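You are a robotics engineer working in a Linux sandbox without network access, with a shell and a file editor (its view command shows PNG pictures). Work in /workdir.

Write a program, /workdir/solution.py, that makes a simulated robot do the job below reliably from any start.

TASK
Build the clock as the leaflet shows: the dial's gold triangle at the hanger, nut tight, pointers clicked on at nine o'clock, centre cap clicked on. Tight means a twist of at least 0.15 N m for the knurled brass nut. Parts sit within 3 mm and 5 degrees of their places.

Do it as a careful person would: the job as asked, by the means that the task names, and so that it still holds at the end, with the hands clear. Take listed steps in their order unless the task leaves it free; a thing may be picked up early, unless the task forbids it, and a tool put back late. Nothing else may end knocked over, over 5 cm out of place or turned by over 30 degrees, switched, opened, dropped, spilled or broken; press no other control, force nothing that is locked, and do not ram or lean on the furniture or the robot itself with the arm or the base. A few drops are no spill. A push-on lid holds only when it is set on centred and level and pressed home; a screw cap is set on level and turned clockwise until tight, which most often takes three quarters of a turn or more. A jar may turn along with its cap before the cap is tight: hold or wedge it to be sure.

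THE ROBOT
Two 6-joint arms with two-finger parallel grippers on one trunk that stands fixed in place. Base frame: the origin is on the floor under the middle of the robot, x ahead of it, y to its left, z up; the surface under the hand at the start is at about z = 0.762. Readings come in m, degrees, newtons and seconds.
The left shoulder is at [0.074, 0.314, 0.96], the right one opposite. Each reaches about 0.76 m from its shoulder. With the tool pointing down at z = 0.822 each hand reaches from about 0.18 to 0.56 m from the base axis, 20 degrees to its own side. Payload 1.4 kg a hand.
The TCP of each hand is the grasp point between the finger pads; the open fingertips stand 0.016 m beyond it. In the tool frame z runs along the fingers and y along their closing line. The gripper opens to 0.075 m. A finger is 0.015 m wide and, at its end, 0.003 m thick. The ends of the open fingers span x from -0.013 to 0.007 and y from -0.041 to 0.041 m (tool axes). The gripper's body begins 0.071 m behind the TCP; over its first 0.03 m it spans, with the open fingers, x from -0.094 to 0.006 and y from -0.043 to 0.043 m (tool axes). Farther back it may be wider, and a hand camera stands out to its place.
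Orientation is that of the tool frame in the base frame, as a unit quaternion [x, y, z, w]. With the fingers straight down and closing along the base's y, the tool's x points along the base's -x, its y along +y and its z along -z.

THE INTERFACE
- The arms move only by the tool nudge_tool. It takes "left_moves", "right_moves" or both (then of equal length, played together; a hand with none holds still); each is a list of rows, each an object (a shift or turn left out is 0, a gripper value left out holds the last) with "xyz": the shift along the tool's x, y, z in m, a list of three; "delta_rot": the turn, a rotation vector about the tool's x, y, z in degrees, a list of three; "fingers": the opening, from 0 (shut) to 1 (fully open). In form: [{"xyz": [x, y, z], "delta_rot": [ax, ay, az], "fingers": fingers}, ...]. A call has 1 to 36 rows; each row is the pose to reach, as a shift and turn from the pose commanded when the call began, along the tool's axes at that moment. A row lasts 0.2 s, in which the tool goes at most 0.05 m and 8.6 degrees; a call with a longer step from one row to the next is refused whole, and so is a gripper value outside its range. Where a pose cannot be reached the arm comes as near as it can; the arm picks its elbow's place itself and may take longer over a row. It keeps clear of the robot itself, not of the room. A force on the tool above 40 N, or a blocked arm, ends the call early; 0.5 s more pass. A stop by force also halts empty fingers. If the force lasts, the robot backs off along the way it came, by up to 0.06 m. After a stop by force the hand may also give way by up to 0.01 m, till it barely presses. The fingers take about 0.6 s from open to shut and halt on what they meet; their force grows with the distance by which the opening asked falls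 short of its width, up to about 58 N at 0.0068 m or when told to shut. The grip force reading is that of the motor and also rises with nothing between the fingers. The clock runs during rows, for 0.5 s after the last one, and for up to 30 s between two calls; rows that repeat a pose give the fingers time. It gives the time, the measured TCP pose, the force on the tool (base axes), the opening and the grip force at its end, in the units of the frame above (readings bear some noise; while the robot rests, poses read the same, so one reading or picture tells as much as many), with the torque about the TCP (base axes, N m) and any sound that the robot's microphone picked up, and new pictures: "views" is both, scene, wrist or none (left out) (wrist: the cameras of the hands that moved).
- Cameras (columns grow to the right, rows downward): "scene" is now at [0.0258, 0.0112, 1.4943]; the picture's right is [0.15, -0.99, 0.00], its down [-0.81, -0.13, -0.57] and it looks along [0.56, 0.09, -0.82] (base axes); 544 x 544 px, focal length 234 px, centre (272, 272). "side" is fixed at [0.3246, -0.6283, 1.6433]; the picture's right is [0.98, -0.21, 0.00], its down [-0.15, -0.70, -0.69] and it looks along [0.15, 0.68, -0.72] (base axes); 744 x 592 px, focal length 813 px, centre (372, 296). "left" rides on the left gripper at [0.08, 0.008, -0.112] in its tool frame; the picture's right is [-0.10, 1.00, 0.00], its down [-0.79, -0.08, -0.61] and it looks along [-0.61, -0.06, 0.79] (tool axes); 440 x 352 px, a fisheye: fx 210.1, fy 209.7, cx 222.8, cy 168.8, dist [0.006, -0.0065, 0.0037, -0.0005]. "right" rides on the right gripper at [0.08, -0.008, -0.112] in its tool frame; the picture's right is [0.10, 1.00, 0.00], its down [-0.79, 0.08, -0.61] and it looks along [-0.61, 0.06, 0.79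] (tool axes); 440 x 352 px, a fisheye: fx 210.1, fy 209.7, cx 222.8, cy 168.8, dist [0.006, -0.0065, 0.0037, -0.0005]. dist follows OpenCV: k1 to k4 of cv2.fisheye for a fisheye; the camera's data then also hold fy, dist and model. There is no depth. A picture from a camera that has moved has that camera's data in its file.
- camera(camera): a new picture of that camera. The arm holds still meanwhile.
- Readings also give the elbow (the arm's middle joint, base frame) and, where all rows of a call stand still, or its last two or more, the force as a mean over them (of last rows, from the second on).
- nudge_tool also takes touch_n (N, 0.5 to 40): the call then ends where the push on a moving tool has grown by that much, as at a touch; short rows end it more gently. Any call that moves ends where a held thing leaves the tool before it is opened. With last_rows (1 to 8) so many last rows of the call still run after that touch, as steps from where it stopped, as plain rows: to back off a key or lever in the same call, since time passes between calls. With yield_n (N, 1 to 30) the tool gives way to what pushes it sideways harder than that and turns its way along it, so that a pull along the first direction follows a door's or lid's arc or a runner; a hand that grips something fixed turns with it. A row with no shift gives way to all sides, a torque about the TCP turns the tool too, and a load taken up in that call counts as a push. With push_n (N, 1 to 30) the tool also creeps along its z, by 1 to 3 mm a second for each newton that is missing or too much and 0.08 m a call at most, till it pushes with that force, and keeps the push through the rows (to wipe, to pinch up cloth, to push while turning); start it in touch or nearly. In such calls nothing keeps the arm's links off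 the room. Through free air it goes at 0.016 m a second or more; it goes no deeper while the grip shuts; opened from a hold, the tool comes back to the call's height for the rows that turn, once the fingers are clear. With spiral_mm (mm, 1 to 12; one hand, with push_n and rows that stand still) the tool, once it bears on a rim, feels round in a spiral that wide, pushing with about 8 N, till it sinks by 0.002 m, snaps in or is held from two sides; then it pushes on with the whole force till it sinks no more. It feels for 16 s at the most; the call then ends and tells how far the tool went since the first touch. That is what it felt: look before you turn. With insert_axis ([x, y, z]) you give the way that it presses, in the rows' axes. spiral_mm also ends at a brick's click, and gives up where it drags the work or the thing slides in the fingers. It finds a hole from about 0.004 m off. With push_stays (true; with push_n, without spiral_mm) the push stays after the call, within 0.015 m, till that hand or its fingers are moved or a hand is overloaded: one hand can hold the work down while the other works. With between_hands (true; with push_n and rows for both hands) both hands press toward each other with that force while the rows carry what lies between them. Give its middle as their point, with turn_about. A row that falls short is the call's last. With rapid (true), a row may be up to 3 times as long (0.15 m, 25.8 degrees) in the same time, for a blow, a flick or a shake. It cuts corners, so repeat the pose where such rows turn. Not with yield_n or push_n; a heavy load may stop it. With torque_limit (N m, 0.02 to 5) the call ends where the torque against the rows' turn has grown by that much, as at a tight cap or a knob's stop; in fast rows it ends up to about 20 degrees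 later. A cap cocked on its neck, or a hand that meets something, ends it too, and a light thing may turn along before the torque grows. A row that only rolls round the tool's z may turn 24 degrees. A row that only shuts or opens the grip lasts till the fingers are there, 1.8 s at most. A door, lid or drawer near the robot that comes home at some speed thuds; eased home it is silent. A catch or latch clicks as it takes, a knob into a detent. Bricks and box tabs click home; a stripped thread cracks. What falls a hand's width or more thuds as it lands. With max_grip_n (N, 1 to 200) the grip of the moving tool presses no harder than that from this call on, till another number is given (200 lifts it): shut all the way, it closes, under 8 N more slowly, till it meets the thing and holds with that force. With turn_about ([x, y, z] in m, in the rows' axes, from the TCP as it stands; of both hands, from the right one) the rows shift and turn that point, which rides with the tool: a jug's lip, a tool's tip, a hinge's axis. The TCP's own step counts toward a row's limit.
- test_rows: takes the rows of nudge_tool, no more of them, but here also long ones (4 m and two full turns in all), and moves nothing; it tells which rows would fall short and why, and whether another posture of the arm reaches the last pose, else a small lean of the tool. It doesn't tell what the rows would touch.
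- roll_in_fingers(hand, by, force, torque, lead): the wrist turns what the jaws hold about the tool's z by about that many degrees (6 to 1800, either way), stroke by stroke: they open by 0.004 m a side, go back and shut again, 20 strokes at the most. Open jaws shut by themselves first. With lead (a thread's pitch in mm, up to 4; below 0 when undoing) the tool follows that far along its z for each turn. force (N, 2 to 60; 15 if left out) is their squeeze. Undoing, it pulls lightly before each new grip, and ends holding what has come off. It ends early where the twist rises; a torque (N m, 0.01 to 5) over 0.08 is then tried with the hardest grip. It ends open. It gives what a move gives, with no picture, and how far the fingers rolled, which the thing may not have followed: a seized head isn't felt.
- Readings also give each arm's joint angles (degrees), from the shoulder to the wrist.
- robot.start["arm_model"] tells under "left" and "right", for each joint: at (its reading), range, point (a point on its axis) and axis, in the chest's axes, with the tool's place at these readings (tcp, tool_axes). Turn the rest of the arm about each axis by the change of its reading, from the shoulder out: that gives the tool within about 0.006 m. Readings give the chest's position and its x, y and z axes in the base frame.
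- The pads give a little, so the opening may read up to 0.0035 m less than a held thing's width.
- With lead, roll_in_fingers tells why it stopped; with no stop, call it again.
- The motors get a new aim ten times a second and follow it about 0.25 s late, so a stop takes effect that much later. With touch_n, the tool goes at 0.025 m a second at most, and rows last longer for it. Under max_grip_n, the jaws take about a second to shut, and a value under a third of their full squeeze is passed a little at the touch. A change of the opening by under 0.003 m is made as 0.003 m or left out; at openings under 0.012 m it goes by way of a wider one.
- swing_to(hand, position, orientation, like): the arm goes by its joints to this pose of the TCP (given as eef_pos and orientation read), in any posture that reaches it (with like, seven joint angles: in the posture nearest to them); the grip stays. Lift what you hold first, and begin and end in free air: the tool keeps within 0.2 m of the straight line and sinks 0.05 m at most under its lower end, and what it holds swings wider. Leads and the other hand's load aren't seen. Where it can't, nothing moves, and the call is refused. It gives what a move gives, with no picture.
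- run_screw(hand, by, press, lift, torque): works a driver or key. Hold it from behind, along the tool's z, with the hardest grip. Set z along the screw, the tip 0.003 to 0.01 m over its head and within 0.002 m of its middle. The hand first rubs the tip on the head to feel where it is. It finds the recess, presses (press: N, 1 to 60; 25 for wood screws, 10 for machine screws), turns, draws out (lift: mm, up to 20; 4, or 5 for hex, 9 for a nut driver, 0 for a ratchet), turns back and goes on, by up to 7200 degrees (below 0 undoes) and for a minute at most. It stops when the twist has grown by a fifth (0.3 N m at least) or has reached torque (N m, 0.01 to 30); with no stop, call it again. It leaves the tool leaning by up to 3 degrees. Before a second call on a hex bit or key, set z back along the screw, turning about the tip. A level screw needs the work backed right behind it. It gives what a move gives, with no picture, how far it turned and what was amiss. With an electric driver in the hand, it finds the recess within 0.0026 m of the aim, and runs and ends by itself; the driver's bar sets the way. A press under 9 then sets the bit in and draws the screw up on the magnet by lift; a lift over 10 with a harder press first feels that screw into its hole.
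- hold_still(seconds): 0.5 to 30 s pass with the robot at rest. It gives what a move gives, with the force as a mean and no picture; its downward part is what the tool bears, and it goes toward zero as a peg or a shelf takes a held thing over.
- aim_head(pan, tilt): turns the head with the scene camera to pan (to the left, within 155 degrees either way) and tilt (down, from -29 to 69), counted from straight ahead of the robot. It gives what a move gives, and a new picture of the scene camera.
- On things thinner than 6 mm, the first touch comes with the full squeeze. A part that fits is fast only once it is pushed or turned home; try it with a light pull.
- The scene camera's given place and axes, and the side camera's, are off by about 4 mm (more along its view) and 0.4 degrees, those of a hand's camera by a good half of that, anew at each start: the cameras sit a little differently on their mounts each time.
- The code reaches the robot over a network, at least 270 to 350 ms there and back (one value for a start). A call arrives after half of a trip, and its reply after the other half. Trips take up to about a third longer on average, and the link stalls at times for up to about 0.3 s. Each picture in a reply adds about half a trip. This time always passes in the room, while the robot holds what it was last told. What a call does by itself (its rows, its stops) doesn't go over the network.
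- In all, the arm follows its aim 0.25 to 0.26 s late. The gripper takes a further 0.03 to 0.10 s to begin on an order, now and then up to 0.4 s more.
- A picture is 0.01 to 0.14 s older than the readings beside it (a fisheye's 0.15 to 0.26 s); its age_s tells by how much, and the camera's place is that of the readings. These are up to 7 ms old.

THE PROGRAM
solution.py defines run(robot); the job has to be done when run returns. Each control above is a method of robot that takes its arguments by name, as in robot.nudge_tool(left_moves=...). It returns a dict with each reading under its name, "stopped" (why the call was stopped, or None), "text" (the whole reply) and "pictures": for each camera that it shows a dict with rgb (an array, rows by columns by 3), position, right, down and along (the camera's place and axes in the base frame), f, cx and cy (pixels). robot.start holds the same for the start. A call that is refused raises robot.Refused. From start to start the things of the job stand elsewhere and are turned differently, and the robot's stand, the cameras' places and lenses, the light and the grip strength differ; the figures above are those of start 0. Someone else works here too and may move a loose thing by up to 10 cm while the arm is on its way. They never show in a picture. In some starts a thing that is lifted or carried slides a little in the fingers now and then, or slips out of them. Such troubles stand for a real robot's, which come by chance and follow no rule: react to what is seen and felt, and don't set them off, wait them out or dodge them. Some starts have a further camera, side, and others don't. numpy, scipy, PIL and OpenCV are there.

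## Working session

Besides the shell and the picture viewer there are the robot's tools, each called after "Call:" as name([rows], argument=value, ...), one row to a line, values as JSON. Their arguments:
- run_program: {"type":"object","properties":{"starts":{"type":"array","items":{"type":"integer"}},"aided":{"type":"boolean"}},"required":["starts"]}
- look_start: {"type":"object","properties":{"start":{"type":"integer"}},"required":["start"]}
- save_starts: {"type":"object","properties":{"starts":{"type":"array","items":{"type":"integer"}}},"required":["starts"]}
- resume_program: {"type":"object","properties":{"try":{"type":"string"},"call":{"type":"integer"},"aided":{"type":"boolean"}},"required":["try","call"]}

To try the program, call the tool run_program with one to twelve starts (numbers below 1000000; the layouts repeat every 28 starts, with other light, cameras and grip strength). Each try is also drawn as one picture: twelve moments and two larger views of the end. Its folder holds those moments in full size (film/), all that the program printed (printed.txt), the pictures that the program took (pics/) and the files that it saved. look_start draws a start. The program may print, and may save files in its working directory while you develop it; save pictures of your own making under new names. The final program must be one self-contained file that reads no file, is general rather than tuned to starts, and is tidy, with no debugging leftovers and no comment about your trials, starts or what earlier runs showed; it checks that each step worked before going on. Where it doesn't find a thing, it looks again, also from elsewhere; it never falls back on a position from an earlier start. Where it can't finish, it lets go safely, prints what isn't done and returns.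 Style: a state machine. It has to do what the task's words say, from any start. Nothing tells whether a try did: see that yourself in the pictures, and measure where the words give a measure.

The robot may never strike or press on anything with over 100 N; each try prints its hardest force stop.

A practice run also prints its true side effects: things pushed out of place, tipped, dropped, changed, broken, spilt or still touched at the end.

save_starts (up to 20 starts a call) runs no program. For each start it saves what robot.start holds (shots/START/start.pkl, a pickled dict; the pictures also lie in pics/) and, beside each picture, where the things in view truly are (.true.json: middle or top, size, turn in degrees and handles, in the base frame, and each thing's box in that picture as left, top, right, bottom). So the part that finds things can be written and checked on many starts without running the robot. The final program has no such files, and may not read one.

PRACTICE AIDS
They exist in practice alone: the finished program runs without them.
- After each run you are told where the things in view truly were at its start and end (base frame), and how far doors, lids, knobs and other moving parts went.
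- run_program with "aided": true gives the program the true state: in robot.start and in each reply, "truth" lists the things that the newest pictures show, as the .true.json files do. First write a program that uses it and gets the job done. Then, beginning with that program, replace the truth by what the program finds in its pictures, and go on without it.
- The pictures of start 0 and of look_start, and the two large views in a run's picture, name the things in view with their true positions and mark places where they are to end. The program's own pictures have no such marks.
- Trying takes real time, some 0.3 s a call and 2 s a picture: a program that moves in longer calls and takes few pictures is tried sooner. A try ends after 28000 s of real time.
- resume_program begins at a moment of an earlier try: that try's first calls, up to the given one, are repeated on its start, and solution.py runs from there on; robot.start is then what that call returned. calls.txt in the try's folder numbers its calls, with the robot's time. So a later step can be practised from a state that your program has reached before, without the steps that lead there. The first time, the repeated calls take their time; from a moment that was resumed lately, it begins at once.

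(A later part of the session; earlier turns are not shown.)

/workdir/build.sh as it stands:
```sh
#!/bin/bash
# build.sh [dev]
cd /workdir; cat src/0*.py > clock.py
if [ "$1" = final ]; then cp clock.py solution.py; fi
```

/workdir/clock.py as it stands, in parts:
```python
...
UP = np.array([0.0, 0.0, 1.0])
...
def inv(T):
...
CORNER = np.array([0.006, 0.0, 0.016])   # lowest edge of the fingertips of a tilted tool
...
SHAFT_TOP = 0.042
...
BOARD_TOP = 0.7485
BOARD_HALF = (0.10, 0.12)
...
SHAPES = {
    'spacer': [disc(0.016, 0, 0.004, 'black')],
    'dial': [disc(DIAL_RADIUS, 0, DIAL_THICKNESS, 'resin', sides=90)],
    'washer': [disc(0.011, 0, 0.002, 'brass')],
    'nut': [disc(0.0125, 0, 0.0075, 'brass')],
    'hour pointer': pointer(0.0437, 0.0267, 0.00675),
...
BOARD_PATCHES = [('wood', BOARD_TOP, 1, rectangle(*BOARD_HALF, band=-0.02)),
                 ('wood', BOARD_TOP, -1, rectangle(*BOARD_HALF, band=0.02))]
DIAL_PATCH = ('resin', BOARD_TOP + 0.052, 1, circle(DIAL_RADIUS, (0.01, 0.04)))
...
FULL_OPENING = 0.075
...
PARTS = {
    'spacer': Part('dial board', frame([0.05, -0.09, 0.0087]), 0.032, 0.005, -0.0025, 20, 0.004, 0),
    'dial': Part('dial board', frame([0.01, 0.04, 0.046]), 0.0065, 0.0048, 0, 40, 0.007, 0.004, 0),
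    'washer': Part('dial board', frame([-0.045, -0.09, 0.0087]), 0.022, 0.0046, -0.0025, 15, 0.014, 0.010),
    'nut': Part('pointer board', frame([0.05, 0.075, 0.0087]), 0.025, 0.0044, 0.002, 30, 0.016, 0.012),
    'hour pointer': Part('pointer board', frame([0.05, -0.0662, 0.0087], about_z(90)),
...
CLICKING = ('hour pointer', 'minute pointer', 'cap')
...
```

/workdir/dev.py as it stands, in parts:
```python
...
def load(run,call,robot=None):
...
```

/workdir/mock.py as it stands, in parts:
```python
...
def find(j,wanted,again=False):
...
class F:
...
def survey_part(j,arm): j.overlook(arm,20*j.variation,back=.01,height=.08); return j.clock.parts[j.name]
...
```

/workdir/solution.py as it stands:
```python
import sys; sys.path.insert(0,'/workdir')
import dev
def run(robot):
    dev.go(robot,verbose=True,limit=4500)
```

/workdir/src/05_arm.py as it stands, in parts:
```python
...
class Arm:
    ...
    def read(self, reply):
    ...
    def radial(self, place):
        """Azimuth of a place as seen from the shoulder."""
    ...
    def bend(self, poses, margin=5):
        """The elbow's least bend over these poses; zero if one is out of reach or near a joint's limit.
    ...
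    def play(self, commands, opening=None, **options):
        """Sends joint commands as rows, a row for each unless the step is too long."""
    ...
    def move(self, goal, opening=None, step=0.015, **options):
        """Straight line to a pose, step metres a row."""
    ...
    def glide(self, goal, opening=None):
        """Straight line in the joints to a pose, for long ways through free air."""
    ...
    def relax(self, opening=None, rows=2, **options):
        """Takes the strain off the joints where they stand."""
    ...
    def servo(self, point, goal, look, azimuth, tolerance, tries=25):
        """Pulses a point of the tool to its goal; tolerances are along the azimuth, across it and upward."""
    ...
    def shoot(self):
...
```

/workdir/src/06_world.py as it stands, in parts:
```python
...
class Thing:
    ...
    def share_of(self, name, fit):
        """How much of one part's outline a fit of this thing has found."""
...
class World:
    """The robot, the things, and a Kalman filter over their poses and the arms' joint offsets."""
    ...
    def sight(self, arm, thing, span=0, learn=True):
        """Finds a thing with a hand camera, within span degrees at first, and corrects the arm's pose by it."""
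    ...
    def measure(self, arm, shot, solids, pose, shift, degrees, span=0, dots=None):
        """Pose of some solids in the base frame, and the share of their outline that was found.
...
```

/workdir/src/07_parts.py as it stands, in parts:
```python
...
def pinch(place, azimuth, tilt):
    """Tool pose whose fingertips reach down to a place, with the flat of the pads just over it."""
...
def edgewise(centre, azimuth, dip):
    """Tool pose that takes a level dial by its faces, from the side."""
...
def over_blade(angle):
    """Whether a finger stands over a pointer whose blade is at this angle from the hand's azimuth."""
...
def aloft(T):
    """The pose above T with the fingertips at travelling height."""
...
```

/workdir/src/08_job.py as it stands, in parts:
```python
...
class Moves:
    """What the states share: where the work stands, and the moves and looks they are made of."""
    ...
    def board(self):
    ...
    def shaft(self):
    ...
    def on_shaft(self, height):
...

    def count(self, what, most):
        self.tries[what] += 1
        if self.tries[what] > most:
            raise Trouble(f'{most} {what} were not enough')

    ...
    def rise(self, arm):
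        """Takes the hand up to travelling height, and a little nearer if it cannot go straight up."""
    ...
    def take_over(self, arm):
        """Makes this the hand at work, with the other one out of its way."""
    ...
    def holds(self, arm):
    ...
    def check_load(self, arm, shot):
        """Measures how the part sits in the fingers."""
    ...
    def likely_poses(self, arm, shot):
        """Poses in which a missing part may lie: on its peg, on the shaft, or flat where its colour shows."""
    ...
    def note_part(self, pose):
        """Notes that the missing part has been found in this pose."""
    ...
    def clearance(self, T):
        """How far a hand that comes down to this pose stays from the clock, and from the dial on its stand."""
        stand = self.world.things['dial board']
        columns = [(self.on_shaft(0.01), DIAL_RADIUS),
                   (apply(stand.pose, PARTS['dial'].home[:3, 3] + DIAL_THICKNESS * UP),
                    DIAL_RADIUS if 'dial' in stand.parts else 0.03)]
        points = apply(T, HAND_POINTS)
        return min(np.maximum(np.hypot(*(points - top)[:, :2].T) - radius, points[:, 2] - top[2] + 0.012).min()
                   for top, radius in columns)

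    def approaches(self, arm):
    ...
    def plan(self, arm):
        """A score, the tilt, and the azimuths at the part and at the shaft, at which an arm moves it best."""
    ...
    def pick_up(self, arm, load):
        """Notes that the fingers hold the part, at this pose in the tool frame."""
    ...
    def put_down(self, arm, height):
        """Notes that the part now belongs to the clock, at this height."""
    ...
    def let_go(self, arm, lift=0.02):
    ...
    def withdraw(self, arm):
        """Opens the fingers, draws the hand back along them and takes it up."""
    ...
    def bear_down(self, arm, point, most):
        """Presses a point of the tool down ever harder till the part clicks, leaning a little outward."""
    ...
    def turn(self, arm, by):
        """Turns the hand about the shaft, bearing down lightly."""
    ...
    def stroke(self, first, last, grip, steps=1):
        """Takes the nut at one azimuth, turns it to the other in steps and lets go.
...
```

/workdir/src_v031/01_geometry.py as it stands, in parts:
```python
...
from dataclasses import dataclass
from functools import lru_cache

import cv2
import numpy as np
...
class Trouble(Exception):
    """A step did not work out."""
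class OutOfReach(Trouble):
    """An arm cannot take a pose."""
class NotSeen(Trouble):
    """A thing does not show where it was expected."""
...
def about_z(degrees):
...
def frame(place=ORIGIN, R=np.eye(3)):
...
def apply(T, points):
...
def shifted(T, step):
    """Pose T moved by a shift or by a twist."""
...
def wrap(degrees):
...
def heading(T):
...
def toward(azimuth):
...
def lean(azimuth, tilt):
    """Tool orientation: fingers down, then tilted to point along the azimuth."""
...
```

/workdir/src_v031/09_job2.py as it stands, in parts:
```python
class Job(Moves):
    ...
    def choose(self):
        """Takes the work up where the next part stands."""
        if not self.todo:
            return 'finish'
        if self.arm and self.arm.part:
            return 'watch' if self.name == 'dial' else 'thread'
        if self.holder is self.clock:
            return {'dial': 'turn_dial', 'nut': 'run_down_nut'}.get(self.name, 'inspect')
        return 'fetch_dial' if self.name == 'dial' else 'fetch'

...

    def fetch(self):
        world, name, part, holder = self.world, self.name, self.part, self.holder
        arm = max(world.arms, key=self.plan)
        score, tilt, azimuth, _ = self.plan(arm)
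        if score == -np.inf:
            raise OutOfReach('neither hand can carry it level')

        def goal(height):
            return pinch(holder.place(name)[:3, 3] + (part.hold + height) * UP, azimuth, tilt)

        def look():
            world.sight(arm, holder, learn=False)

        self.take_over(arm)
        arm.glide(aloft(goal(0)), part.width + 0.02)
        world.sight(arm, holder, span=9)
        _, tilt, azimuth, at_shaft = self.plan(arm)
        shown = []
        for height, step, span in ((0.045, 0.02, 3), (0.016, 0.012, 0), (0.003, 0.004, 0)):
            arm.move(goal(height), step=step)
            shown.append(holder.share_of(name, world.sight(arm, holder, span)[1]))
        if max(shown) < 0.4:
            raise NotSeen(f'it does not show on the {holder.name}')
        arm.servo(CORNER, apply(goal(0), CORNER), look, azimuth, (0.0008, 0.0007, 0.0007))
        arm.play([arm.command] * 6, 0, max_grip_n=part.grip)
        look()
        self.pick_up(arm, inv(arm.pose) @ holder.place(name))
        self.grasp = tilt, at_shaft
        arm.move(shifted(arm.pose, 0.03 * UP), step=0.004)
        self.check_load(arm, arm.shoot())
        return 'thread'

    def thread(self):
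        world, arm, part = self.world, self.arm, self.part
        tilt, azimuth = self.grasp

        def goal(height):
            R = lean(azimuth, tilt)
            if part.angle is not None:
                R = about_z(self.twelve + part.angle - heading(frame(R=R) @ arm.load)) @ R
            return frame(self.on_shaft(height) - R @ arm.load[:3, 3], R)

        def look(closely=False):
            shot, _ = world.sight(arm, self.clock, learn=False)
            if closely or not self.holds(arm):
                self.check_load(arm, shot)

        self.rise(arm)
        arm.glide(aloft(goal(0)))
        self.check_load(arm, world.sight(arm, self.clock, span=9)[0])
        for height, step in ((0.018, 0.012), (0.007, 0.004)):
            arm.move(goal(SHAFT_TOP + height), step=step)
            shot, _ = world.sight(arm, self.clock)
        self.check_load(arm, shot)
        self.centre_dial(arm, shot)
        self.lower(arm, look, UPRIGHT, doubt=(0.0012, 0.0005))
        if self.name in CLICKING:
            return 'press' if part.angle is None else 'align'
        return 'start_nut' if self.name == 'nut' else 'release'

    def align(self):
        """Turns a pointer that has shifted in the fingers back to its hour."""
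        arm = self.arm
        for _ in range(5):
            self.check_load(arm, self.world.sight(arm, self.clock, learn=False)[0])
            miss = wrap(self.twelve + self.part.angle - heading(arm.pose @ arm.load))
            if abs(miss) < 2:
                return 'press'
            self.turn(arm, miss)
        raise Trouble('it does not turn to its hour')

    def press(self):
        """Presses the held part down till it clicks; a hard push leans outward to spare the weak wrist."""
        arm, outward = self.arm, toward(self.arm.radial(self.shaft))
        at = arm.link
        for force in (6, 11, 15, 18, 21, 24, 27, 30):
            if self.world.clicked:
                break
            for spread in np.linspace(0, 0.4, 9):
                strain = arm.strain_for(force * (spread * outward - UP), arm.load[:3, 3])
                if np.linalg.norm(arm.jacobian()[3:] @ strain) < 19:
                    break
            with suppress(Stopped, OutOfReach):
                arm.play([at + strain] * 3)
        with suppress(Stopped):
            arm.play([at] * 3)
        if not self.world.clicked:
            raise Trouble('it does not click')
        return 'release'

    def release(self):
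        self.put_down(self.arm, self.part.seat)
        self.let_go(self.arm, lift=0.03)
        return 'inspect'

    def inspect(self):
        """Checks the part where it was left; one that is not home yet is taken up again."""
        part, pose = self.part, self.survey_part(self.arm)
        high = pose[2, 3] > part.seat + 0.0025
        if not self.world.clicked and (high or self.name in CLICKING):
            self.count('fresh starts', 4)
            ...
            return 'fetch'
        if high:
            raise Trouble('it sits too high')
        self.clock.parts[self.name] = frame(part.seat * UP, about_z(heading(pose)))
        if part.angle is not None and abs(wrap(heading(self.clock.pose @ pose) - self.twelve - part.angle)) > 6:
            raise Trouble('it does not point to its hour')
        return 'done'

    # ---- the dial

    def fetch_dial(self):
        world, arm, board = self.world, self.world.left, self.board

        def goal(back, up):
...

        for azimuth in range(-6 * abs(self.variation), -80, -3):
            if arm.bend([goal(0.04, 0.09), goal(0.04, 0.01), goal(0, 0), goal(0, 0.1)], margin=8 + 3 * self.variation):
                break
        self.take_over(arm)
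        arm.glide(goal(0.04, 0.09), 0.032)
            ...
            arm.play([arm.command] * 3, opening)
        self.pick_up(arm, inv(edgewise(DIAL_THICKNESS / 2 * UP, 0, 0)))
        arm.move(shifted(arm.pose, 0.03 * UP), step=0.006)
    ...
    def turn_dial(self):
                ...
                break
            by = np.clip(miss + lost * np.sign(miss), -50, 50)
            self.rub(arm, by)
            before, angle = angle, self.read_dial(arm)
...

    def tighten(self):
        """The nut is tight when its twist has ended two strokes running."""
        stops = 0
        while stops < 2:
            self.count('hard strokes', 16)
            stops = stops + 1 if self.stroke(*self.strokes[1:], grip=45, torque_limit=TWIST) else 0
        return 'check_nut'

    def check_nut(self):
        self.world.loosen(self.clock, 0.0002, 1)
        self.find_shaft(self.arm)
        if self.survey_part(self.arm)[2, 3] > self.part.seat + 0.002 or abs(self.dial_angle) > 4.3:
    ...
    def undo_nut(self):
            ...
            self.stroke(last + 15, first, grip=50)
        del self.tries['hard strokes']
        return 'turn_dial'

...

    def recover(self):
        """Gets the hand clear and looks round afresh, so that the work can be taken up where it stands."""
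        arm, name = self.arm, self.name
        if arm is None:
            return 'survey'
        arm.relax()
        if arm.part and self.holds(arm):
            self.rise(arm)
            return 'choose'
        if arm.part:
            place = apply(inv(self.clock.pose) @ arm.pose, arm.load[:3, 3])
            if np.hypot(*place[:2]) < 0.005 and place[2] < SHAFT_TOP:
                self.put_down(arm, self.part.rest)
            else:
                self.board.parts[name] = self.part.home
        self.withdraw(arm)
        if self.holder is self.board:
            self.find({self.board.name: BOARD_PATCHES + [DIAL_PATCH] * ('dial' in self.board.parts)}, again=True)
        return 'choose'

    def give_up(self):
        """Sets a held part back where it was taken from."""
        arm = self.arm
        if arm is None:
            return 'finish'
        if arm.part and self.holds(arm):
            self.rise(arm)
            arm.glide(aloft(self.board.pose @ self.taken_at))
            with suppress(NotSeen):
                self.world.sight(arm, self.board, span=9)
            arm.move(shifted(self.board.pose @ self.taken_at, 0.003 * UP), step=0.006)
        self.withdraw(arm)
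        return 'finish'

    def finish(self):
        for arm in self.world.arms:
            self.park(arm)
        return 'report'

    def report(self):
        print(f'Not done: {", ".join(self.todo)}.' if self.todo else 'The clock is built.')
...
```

```bash
cd /workdir && cat > ed.py <<'E'
def sub(f,a,b,n=1):
    s=open(f).read(); assert s.count(a)==n,(f,a,s.count(a)); open(f,'w').write(s.replace(a,b))
def between(f,a,b,new):
    s=open(f).read(); i=s.index(a); j=s.index(b,i) if b else len(s); open(f,'w').write(s[:i]+new+s[j:])
G,S,X,V,A,W,P,J,K=['/workdir/src/'+n+'.py' for n in '01_geometry 02_solids 03_pictures 04_survey 05_arm 06_world 07_parts 08_job 09_job2'.split()]
E
python3 - <<'E'
from ed import *
sub(J,'''        return min(np.maximum(np.hypot(*(points - top)[:, :2].T) - radius, points[:, 2] - top[2] + 0.012).min()
                   for top, radius in columns)
''','''        return min([np.maximum(np.hypot(*(points - top)[:, :2].T) - radius, points[:, 2] - top[2]).min()
                    for top, radius in columns if top[2] > points[:, 2].min() + 0.004], default=np.inf)
''')
sub(K,'''        if self.holder is self.clock:
            return {'dial': 'turn_dial', 'nut': 'run_down_nut'}.get(self.name, 'inspect')
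''','''        if self.holder is None:
            return 'search'
        if self.threaded:
            return {'dial': 'turn_dial', 'nut': 'run_down_nut'}.get(self.name, 'inspect')
''')
between(K,'    def fetch(self)','    def thread(self)','''    def fetch(self):
        world, name, part, holder = self.world, self.name, self.part, self.holder
        arm = max(world.arms, key=self.plan)
        score, tilt, azimuth, at_shaft = self.plan(arm)
        if score == -np.inf:
            raise OutOfReach('neither hand can get at it')

        def goal(height):
            hold = max(part.hold, 0.0008) if self.astray else part.hold
            if part.angle is not None and over_blade(heading(holder.place(name)) - azimuth):
                hold += 0.0008
            return pinch(holder.place(name)[:3, 3] + (hold + height) * UP, azimuth, tilt)

        def look():
            world.sight(arm, holder, learn=False)

        self.take_over(arm)
        arm.glide(aloft(goal(0)), part.width + 0.02)
        world.sight(arm, holder, span=9)
        _, tilt, azimuth, at_shaft = max(self.plan(arm), (-1e3, tilt, azimuth, at_shaft))
        shown = []
        for height, step, span in ((0.045, 0.02, 3), (0.016, 0.012, 0), (0.003, 0.004, 0)):
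            arm.move(goal(height), step=step)
            shot, fit = world.sight(arm, holder, span)
            shown.append(holder.share_of(name, fit))
            if self.astray:
                pose, share = world.measure(arm, shot, SHAPES[name], holder.place(name),
                                            (0.003, 0.003, 0.0002), (0.2, 0.2, 6), span)
                if share > 0.5:
                    holder.parts[name], shown[-1] = inv(holder.pose) @ pose, share
        if max(shown) < 0.4:
            self.miss()
        arm.servo(CORNER, apply(goal(0), CORNER), look, azimuth, (0.0008, 0.0007, 0.0007))
        arm.play([arm.command] * 6, 0, max_grip_n=part.grip)
        look()
        self.pick_up(arm, inv(arm.pose) @ holder.place(name))
        self.grasp = tilt, at_shaft
        arm.move(shifted(arm.pose, 0.03 * UP), step=0.004)
        self.check_load(arm, arm.shoot())
        return 'thread'

''')
sub(K,'''                R = about_z(self.twelve + part.angle - heading(frame(R=R) @ arm.load)) @ R
''','''                R = about_z(np.clip(self.off_its_hour(frame(R=R) @ arm.load), -10, 10)) @ R
''')
between(K,'    def align(self)','    # ---- the dial','''    def align(self):
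        """Turns a pointer to its hour; one that is too far off is set down, to be taken from another side."""
        arm = self.arm
        for _ in range(5):
            self.check_load(arm, self.world.sight(arm, self.clock, learn=False)[0])
            miss = self.off_its_hour(arm.pose @ arm.load)
            if abs(miss) < 2:
                return 'press'
            if abs(miss) > 12:
                return 'release'
            self.turn(arm, miss)
        raise Trouble('it does not turn to its hour')

    def press(self):
        """Presses the held part home, as hard as the pads' friction allows."""
        self.bear_down(self.arm, self.arm.load[:3, 3], most=27)
        return 'release'

    def release(self):
        waiting = self.name in CLICKING and not self.world.clicked
        self.put_down(self.arm, self.part.rest if waiting else self.part.seat)
        self.let_go(self.arm, lift=0.03)
        return 'inspect'

    def inspect(self):
        """Checks the part where it was left; one that is not home yet is pushed or taken up again."""
        part, pose = self.part, self.survey_part(self.arm)
        high = pose[2, 3] > part.seat + 0.003
        askew = 0 if part.angle is None else abs(self.off_its_hour(self.clock.pose @ pose))
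        waiting = self.name in CLICKING and not self.world.clicked
        height = pose[2, 3] if high else part.rest if waiting else part.seat
        self.clock.parts[self.name] = frame(height * UP, about_z(heading(pose)))
        if self.world.clicked and (high or askew > 6):
            raise Trouble('it has clicked on out of place')
        if not high and not waiting:
            return 'done'
        self.count(f'fresh starts with the {self.name}', 6)
        return 'fetch' if high or askew > 3.5 else 'push'

    def push(self):
        """Pushes a part home from above, with the fingertips on either side of the shaft."""
        top = self.on_shaft(self.part.rest + max(solid.starts[:, 2].max() for solid in SHAPES[self.name]))

        def post(arm, tilt, height):
            R = lean(arm.radial(top), tilt)
            return frame(top + height * UP - R @ CORNER, R)

        def look():
            self.world.sight(arm, self.clock, learn=False)

        def ease(arm, tilt):
            return min(arm.bend([aloft(post(arm, tilt, 0))]) and arm.bend([post(arm, tilt, 0)]), 52) - 0.5 * tilt

        arm, tilt = max(product(self.world.arms, range(24, 49, 3)), key=lambda choice: ease(*choice))
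        self.take_over(arm)
        arm.glide(aloft(post(arm, tilt, 0)), 2 * self.part.bore + 0.002)
        self.world.sight(arm, self.clock, span=9)
        for height in (0.016, 0.003):
            arm.move(post(arm, tilt, height), step=0.004)
            look()
        arm.servo(CORNER, top + 0.001 * UP, look, arm.radial(top), (0.0008, 0.0007, 0.001))
        self.bear_down(arm, CORNER, most=36)
        arm.move(shifted(arm.pose, 0.03 * UP), step=0.005)
        return 'inspect'

''')
sub(J,'''    def count(self, what, most):''','''    def off_its_hour(self, pose):
        """The turn that a pointer at this pose still needs."""
        return wrap(self.twelve + self.part.angle - heading(pose))

    def count(self, what, most):''')
sub(G,'from functools import lru_cache\n','from functools import lru_cache\nfrom itertools import product\n')
sub(K,'''        self.pick_up(arm, inv(edgewise(''','''        self.pick_up(arm, inv(edgewise(''')
sub(K,"            by = np.clip(miss + lost * np.sign(miss), -50, 50)\n","            by = np.clip(miss + lost * np.sign(miss), -60, 60) / np.interp(abs(miss), (5, 15), (1, 1.2))\n")
between(K,'    def tighten(self)','    def check_nut','''    def tighten(self):
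        """Turns the nut in small steps with a hard grip; it is tight once a fresh grip meets its twist at once."""
        _, first, last = self.strokes
        met = None
        for _ in range(14):
            before, met = met, self.stroke(first, last, grip=48, steps=int((first - last) / 7))
            if before and met and met <= 3:
                return 'check_nut'
        raise Trouble('it does not get tight')

''')
sub(K,"        del self.tries['hard strokes']\n","")
between(K,'    def recover(self)','    def finish(self)','''    def recover(self):
        """Gets the hand clear and looks round afresh, so that the work can be taken up where it stands."""
        arm = self.arm
        if arm is None:
            return 'survey'
        arm.relax()
        if arm.part and self.holds(arm):
            self.rise(arm)
            return 'choose'
        if arm.part:
            self.lost_at = apply(arm.pose, arm.load[:3, 3])
            place = apply(inv(self.clock.pose), self.lost_at)
            if np.hypot(*place[:2]) < 0.005 and place[2] < SHAFT_TOP:
                self.put_down(arm, self.part.rest)
        self.withdraw(arm)
        arm.bias[:] = 0
        if self.holder is not self.clock:
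            self.find({self.board.name: BOARD_PATCHES + [DIAL_PATCH] * ('dial' in self.board.parts)}, again=True)
        return 'choose'

    def search(self):
        """Looks for a missing part: where it was lost, then over its board, over the clock and all round them."""
        places = [self.lost_at, self.board.pose[:3, 3], self.shaft]
        places += [self.lost_at + 0.13 * toward(azimuth) for azimuth in (180, 90, -90, 0)]
        for place in places:
            arm = min(self.world.arms, key=lambda arm: abs(arm.radial(place)))
            azimuth = arm.radial(place) + 15 * self.variation
            posts = [aloft(frame(place - back * toward(azimuth), lean(azimuth, 25))) for back in (0.09, 0.14, 0.19)]
            posts = [post for post in posts if arm.bend([post]) > 40]
            if not posts:
                continue
            self.take_over(arm)
            arm.glide(posts[0], FULL_OPENING)
            landmark = min((self.board, self.clock), key=lambda thing: np.linalg.norm((thing.pose[:3, 3] - place)[:2]))
            with suppress(NotSeen):
                self.world.sight(arm, landmark, span=9)
            shot = arm.shoot()
            pose, share = max((self.world.measure(arm, shot, SHAPES[self.name], guess, (0.003, 0.003, 0.001),
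                                                  (0.3, 0.3, 6)) for guess in self.likely_poses(arm, shot)),
                              key=lambda result: result[1])
            if share > 0.7:
                self.note_part(pose)
                return 'choose'
        raise NotSeen('it cannot be found')

    def give_up(self):
        """Sets a held part back where it was taken from."""
        arm = self.arm
        if arm is None:
            return 'finish'
        if arm.part and self.holds(arm):
            holder, pose = self.taken_at
            self.rise(arm)
            arm.glide(aloft(holder.pose @ pose))
            with suppress(NotSeen):
                self.world.sight(arm, holder, span=9)
            arm.move(shifted(holder.pose @ pose, 0.003 * UP), step=0.006)
        self.withdraw(arm)
        return 'finish'

''')
E
./build.sh; cat mock.py
```

```text
"""kinematic mock: checks reach and python errors of the whole job on all layouts"""
import sys,pickle,time,types
import clock as C
from clock import *
np.set_printoptions(precision=0,suppress=True,linewidth=220)
lay=np.load('v/layout.npy')
class Robot:
    class Refused(Exception): pass
    def __init__(s,n):
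        s.start=pickle.load(open(f'shots/{n}/start.pkl','rb')); s.r={k:v for k,v in s.start.items()}; s.l=lay[n%28]
        s.ch={d:Chain(s.start,d) for d in('left','right')}; s.q={d:np.array(s.start[d+'_joint angles'])[JOINTS] for d in s.ch}
        s.aim={d:frame(s.start[d+'_eef_pos'],Rotation.from_quat(s.start[d+'_orientation']).as_matrix()) for d in s.ch}; s.c=dict(s.q); s.n=0; s.notes=[]; s.dial=30.; s.turn=0
    def nudge_tool(s,**k):
        s.n+=1; d='left' if 'left_moves' in k else 'right'; A=s.aim[d]; ch=s.ch[d]; r=dict(s.r,stopped=None); last=A; j=s.job; assert 0<len(k[d+'_moves'])<=36
        for row in k[d+'_moves']:
            T=A@frame(row['xyz'],rotation(np.radians(row['delta_rot']))); t=twist(T,last); last=T
            assert np.linalg.norm(t[:3])<=.05 and np.degrees(np.linalg.norm(t[3:]))<=8.6
            c=ch.inverse(T,s.c[d])
            if c is None or min((c-ch.low).min(),(ch.high-c).min())<-.01: s.notes.append(f'ROW! {s.state} {j.name} {d} {c}'); continue
            s.c[d]=c
            if s.state!='press': s.q[d]=np.clip(s.q[d],c-FRICTION,c+FRICTION)
            if 'fingers' in row:
                w=row['fingers']*.075
                s.r[d+'_gripper_width']=w if w>0 or s.state=='turn_dial' else j.part.width-.001
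            tip=apply(ch.pose(s.q[d]),CORNER); o=s.ch['left' if d=='right' else 'right'].pose(s.q['left' if d=='right' else 'right'])
            s.near=min(getattr(s,'near',9),np.linalg.norm(o[:3,3]-tip))
        s.aim[d]=last; r=s.put(d)
        if s.state=='press' and len(k[d+'_moves'])>=5: r['heard']='snap'
        if 'torque_limit' in k: r['stopped']='torque'; s.aim[d]=ch.pose(s.q[d]); s.c[d]=s.q[d]
        return r
    def put(s,d):
        T=s.ch[d].pose(s.q[d]); s.r[d+'_eef_pos']=T[:3,3]; s.r[d+'_orientation']=Rotation.from_matrix(T[:3,:3]).as_quat(); s.r[d+'_joint angles']=np.insert(s.q[d],2,0); return dict(s.r,stopped=None)
    def camera(s,camera): return dict(s.r,stopped=None)
def find(j,wanted,again=False):
    for a in j.world.arms: j.park(a)
    l=j.world.robot.l
    for n,(x,y,a) in {'clock':(.53,l[1],0),'dial board':(l[2],l[1]+l[3],l[4]),'pointer board':(l[5],l[1]+l[6],l[7])}.items(): j.world.settle(j.world.things[n],frame([x,y,0],about_z(a)))
C.Moves.find=find
class F:
    share=1
    def __init__(s,shot,b,g,*a,**k): s.pose=g
C.Fit=F; C.Thing.share_of=lambda *a:1; C.Arm.shoot=lambda a:None
C.World.sight=lambda *a,**k:(None,None)
C.World.measure=lambda w,arm,shot,solids,pose,*a,**k:(pose,1)
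C.Moves.see_dial=lambda j,arm,g,span=0: frame(g[:3,3],about_z(j.world.robot.dial))
def survey_part(j,arm): j.overlook(arm,20*j.variation,back=.01,height=.08); return j.clock.parts[j.name]
C.Moves.survey_part=survey_part
def pulse(a,shift,az,point,look,joints):
    r=a.world.robot; J=about_z(az).T@np.radians(a.jacobian(point)[:3]); m=list(joints); d=np.zeros(6); d[m]=np.linalg.solve(J[:,m],np.r_[shift,0][:3])
    r.q[a.side]=r.q[a.side]+d; a.read(r.put(a.side)); look()
    u=unit(J[:,m[1]]),unit(J[:,m[2]]); r.cond[r.state[:2]+r.job.name[:2]]=(a.side[0],round(a.q[2]),round(np.degrees(np.arccos(abs(u[0]@u[1])))))
C.Arm.pulse=pulse
orub=C.Moves.rub
def rub(j,arm,by): orub(j,arm,by); j.world.robot.dial+=by*.9
C.Moves.rub=rub
ostep=C.Job.step
def step(j,st):
    r=j.world.robot; r.state=st
    if st=='tighten' and not r.turn and UNDO: r.turn=1; j.world.tie(j.clock,j.world.hanger,-5); r.dial=-5
    if st=='thread': r.notes.append(f'{j.name[:2]}:{j.arm.side[0]}{j.grasp[0]}')
    if st=='tighten': r.notes.append(f'sw:{j.arm.side[0]}{np.array(j.strokes)}')
    return ostep(j,st)
C.Job.step=step
UNDO=True
for n in map(int,sys.argv[1:]):
    r=Robot(n); r.cond={}; j=r.job=Job(r); out=[]; C.print=lambda x:out.append(x); t=time.time(); j.run()
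    print(n,'y%.2f'%r.l[1],*[x for x in out if not x.endswith('done')],'calls',r.n,'near %.3f'%r.near,*dict.fromkeys(r.notes),'| minJ3',min(r.cond.items(),key=lambda x:x[1][1]),'cond',min(r.cond.items(),key=lambda x:x[1][2]),'%.0fs'%(time.time()-t),flush=True)
```

```bash
cd /workdir && python3 - <<'E'
from ed import *
sub(K,'''        for azimuth in range(-6 * abs(self.variation), -80, -3):
''','''        if self.astray:
            raise OutOfReach('it can be taken by its rim only from its stand')
        for azimuth in range(-6 * abs(self.variation), -80, -3):
''')
M='mock.py'
sub(M,"if s.state!='press': s.q[d]=","if not s.bear: s.q[d]=")
sub(M,"s.dial=30.; s.turn=0","s.dial=30.; s.turn=0; s.bear=0; s.hard=0; s.dropped=set(); s.rng=np.random.default_rng(n+SEED); s.empty=False")
sub(M,"w if w>0 or s.state=='turn_dial' else j.part.width-.001","w if w>0 or s.state=='turn_dial' else j.part.width-.001")
sub(M,"""        if s.state=='press' and len(k[d+'_moves'])>=5: r['heard']='snap'
        if 'torque_limit' in k: r['stopped']='torque'; s.aim[d]=ch.pose(s.q[d]); s.c[d]=s.q[d]
""","""        if s.bear: s.bear+=1
        if s.bear>6 and s.state==('push' if PUSH else 'press'): r['heard']='snap'
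        if s.state=='tighten': s.hard+=1; r[d+'_ft_torque']=[0,0,.3*(s.hard>30)]
        if s.state=='thread' and j.name in DROP and j.name not in s.dropped:
            s.dropped.add(j.name); s.r[d+'_gripper_width']=r[d+'_gripper_width']=0; r['stopped']='left'
            for e in s.ch: s.aim[e]=s.ch[e].pose(s.q[e]); s.c[e]=s.q[e]
""")
sub(M,"C.World.sight=lambda *a,**k:(None,None)","""C.World.sight=lambda *a,**k:(None,F(None,None,np.eye(4)))
C.triangle_angle=lambda *a:(0,1)
import os
PUSH=os.environ.get('PUSH'); SEED=int(os.environ.get('SEED',0)); DROP=[n for n in PARTS if n[:3] in os.environ.get('DROP','')]
obear=C.Moves.bear_down
def bear(j,*a,**k):
    j.world.robot.bear=1; obear(j,*a,**k); j.world.robot.bear=0
C.Moves.bear_down=bear
def likely(j,arm,shot):
    g=j.world.robot.rng; u=g.random()**2; p=(1-u)*(j.board.pose@j.part.home)[:3,3]+u*j.shaft+g.normal(size=3)*.025
    b=np.abs(apply(inv(j.board.pose),p)[:2]); r=np.hypot(*(p-j.shaft)[:2])
    p[2]=.828 if r<.07 and 'dial' in j.clock.parts else BOARD_TOP if (b<BOARD_HALF).all() else .74
    a=g.uniform(-180,180); j.world.robot.notes.append(f'[drop r{r*1e3:.0f} z{p[2]:.3f} {a:.0f}]'); return [frame(p,about_z(a))]
C.Moves.likely_poses=likely""")
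sub(M,"    if st=='thread': r.notes.append(f'{j.name[:2]}:{j.arm.side[0]}{j.grasp[0]}')","    if st=='thread': r.notes.append(f'{j.name[:2]}:{j.arm.side[0]}{j.grasp[0]}/{j.grasp[1]:.0f}')")
sub(M,"UNDO=True","UNDO=os.environ.get('UNDO')")
E
./build.sh; (python3 mock.py 0 1 2 3 8 9 > v/mk1.txt 2>&1 &  PUSH=1 python3 mock.py 0 1 4 16 > v/mk2.txt 2>&1; wait); cat v/mk1.txt v/mk2.txt
```

```text
0 y0.16 nut: the left arm cannot reach [1. 0. 1.] The clock is built. calls 365 near 0.099 sp:l26/-17 wa:l26/-17 nu:l40/-17 sw:l[ 28.  33. -72.] ho:r48/50 mi:l36/-25 ca:l26/-17 | minJ3 ('thho', ('r', 46, 45)) cond ('feho', ('r', 98, 39)) 19s
1 y-0.04 nut: the right arm cannot reach [ 1. -0.  1.] The clock is built. calls 364 near 0.105 sp:l30/-36 wa:l32/-36 nu:r26/29 sw:r[ 28.  74. -26.] ho:r26/5 mi:r26/7 ca:r26/29 | minJ3 ('thsp', ('l', 44, 60)) cond ('fewa', ('l', 120, 42)) 18s
2 y0.01 nut: the left arm cannot reach [1. 0. 1.] The clock is built. calls 366 near 0.104 sp:l26/-32 wa:l26/-32 nu:r28/33 sw:l[ 36.  18. -87.] ho:r30/10 mi:r30/10 ca:r30/33 | minJ3 ('thnu', ('r', 49, 62)) cond ('femi', ('r', 117, 45)) 18s
3 y0.06 nut: the left arm cannot reach [1. 0. 1.] The clock is built. calls 366 near 0.103 sp:l26/-27 wa:l26/-27 nu:r34/37 sw:l[ 28.  23. -82.] ho:r36/22 mi:r36/18 ca:r36/37 | minJ3 ('thnu', ('r', 48, 57)) cond ('femi', ('r', 124, 39)) 21s
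8 y0.11 nut: the left arm cannot reach [1. 0. 1.] The clock is built. calls 367 near 0.102 sp:l26/-22 wa:l26/-22 nu:l40/-22 sw:l[ 28.  28. -77.] ho:r42/50 mi:l38/-35 ca:l26/-22 | minJ3 ('thho', ('r', 51, 50)) cond ('fenu', ('l', 56, 43)) 15s
9 y-0.04 nut: the right arm cannot reach [ 1. -0.  1.] The clock is built. calls 364 near 0.105 sp:l30/-36 wa:l32/-36 nu:r26/29 sw:r[ 28.  74. -26.] ho:r26/8 mi:r26/5 ca:r26/29 | minJ3 ('thsp', ('l', 44, 60)) cond ('fewa', ('l', 106, 45)) 16s
0 y0.16 nut: the left arm cannot reach [1. 0. 1.] The clock is built. calls 412 near 0.099 sp:l26/-17 wa:l26/-17 nu:l40/-17 sw:l[ 28.  33. -72.] ho:r48/50 mi:l36/-25 ca:l26/-17 | minJ3 ('thho', ('r', 46, 45)) cond ('feho', ('r', 98, 39)) 20s
1 y-0.04 nut: the right arm cannot reach [ 1. -0.  1.] The clock is built. calls 411 near 0.105 sp:l30/-36 wa:l32/-36 nu:r26/29 sw:r[ 28.  74. -26.] ho:r26/5 mi:r26/7 ca:r26/29 | minJ3 ('thsp', ('l', 44, 60)) cond ('fewa', ('l', 120, 42)) 20s
4 y0.06 nut: the left arm cannot reach [1. 0. 1.] The clock is built. calls 418 near 0.103 sp:l26/-27 wa:l26/-27 nu:r34/37 sw:l[ 28.  23. -82.] ho:r34/47 mi:r36/25 ca:r36/37 | minJ3 ('thho', ('r', 47, 57)) cond ('femi', ('r', 129, 38)) 18s
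16 y0.11 nut: the left arm cannot reach [1. 0. 1.] The clock is built. calls 414 near 0.102 sp:l26/-22 wa:l26/-22 nu:r42/41 sw:l[ 28.  28. -77.] ho:r42/48 mi:l40/-39 ca:l32/-22 | minJ3 ('thho', ('r', 51, 50)) cond ('fenu', ('r', 84, 39)) 22s
```

```bash
cd /workdir && ls && wc -l src/*.py && cat build.sh
```

```text
__pycache__
build.sh
bun.py
bundle.py
clock.py
clock030.py
clock031.py
core.py
dev.py
e_rub.py
ed.py
ex.py
kin.py
mock.py
models.py
mont.py
off.py
pics
reach.py
reach2.py
reach3.py
reach4.py
runs
shots
sol_dev031.py
solution.py
src
src_v028
src_v030
src_v031
start0
t1.py
t10.py
t11.py
t12.py
t13.py
t14.py
t15.py
t16.py
t17.py
t18.py
t19.py
t2.py
t20.py
t21.py
t22.py
t23.py
t24.py
t25.py
t26.py
t27.py
t28.py
t29.py
t3.py
t30.py
t4.py
t5.py
t6.py
t7.py
t8.py
t9.py
trk.py
trk_old.py
v
vis.py
  115 src/01_geometry.py
  133 src/02_solids.py
  253 src/03_pictures.py
   67 src/04_survey.py
  256 src/05_arm.py
  145 src/06_world.py
   68 src/07_parts.py
  455 src/08_job.py
  396 src/09_job2.py
 1888 total
#!/bin/bash
# build.sh [dev]
cd /workdir; cat src/0*.py > clock.py
if [ "$1" = final ]; then cp clock.py solution.py; fi
```

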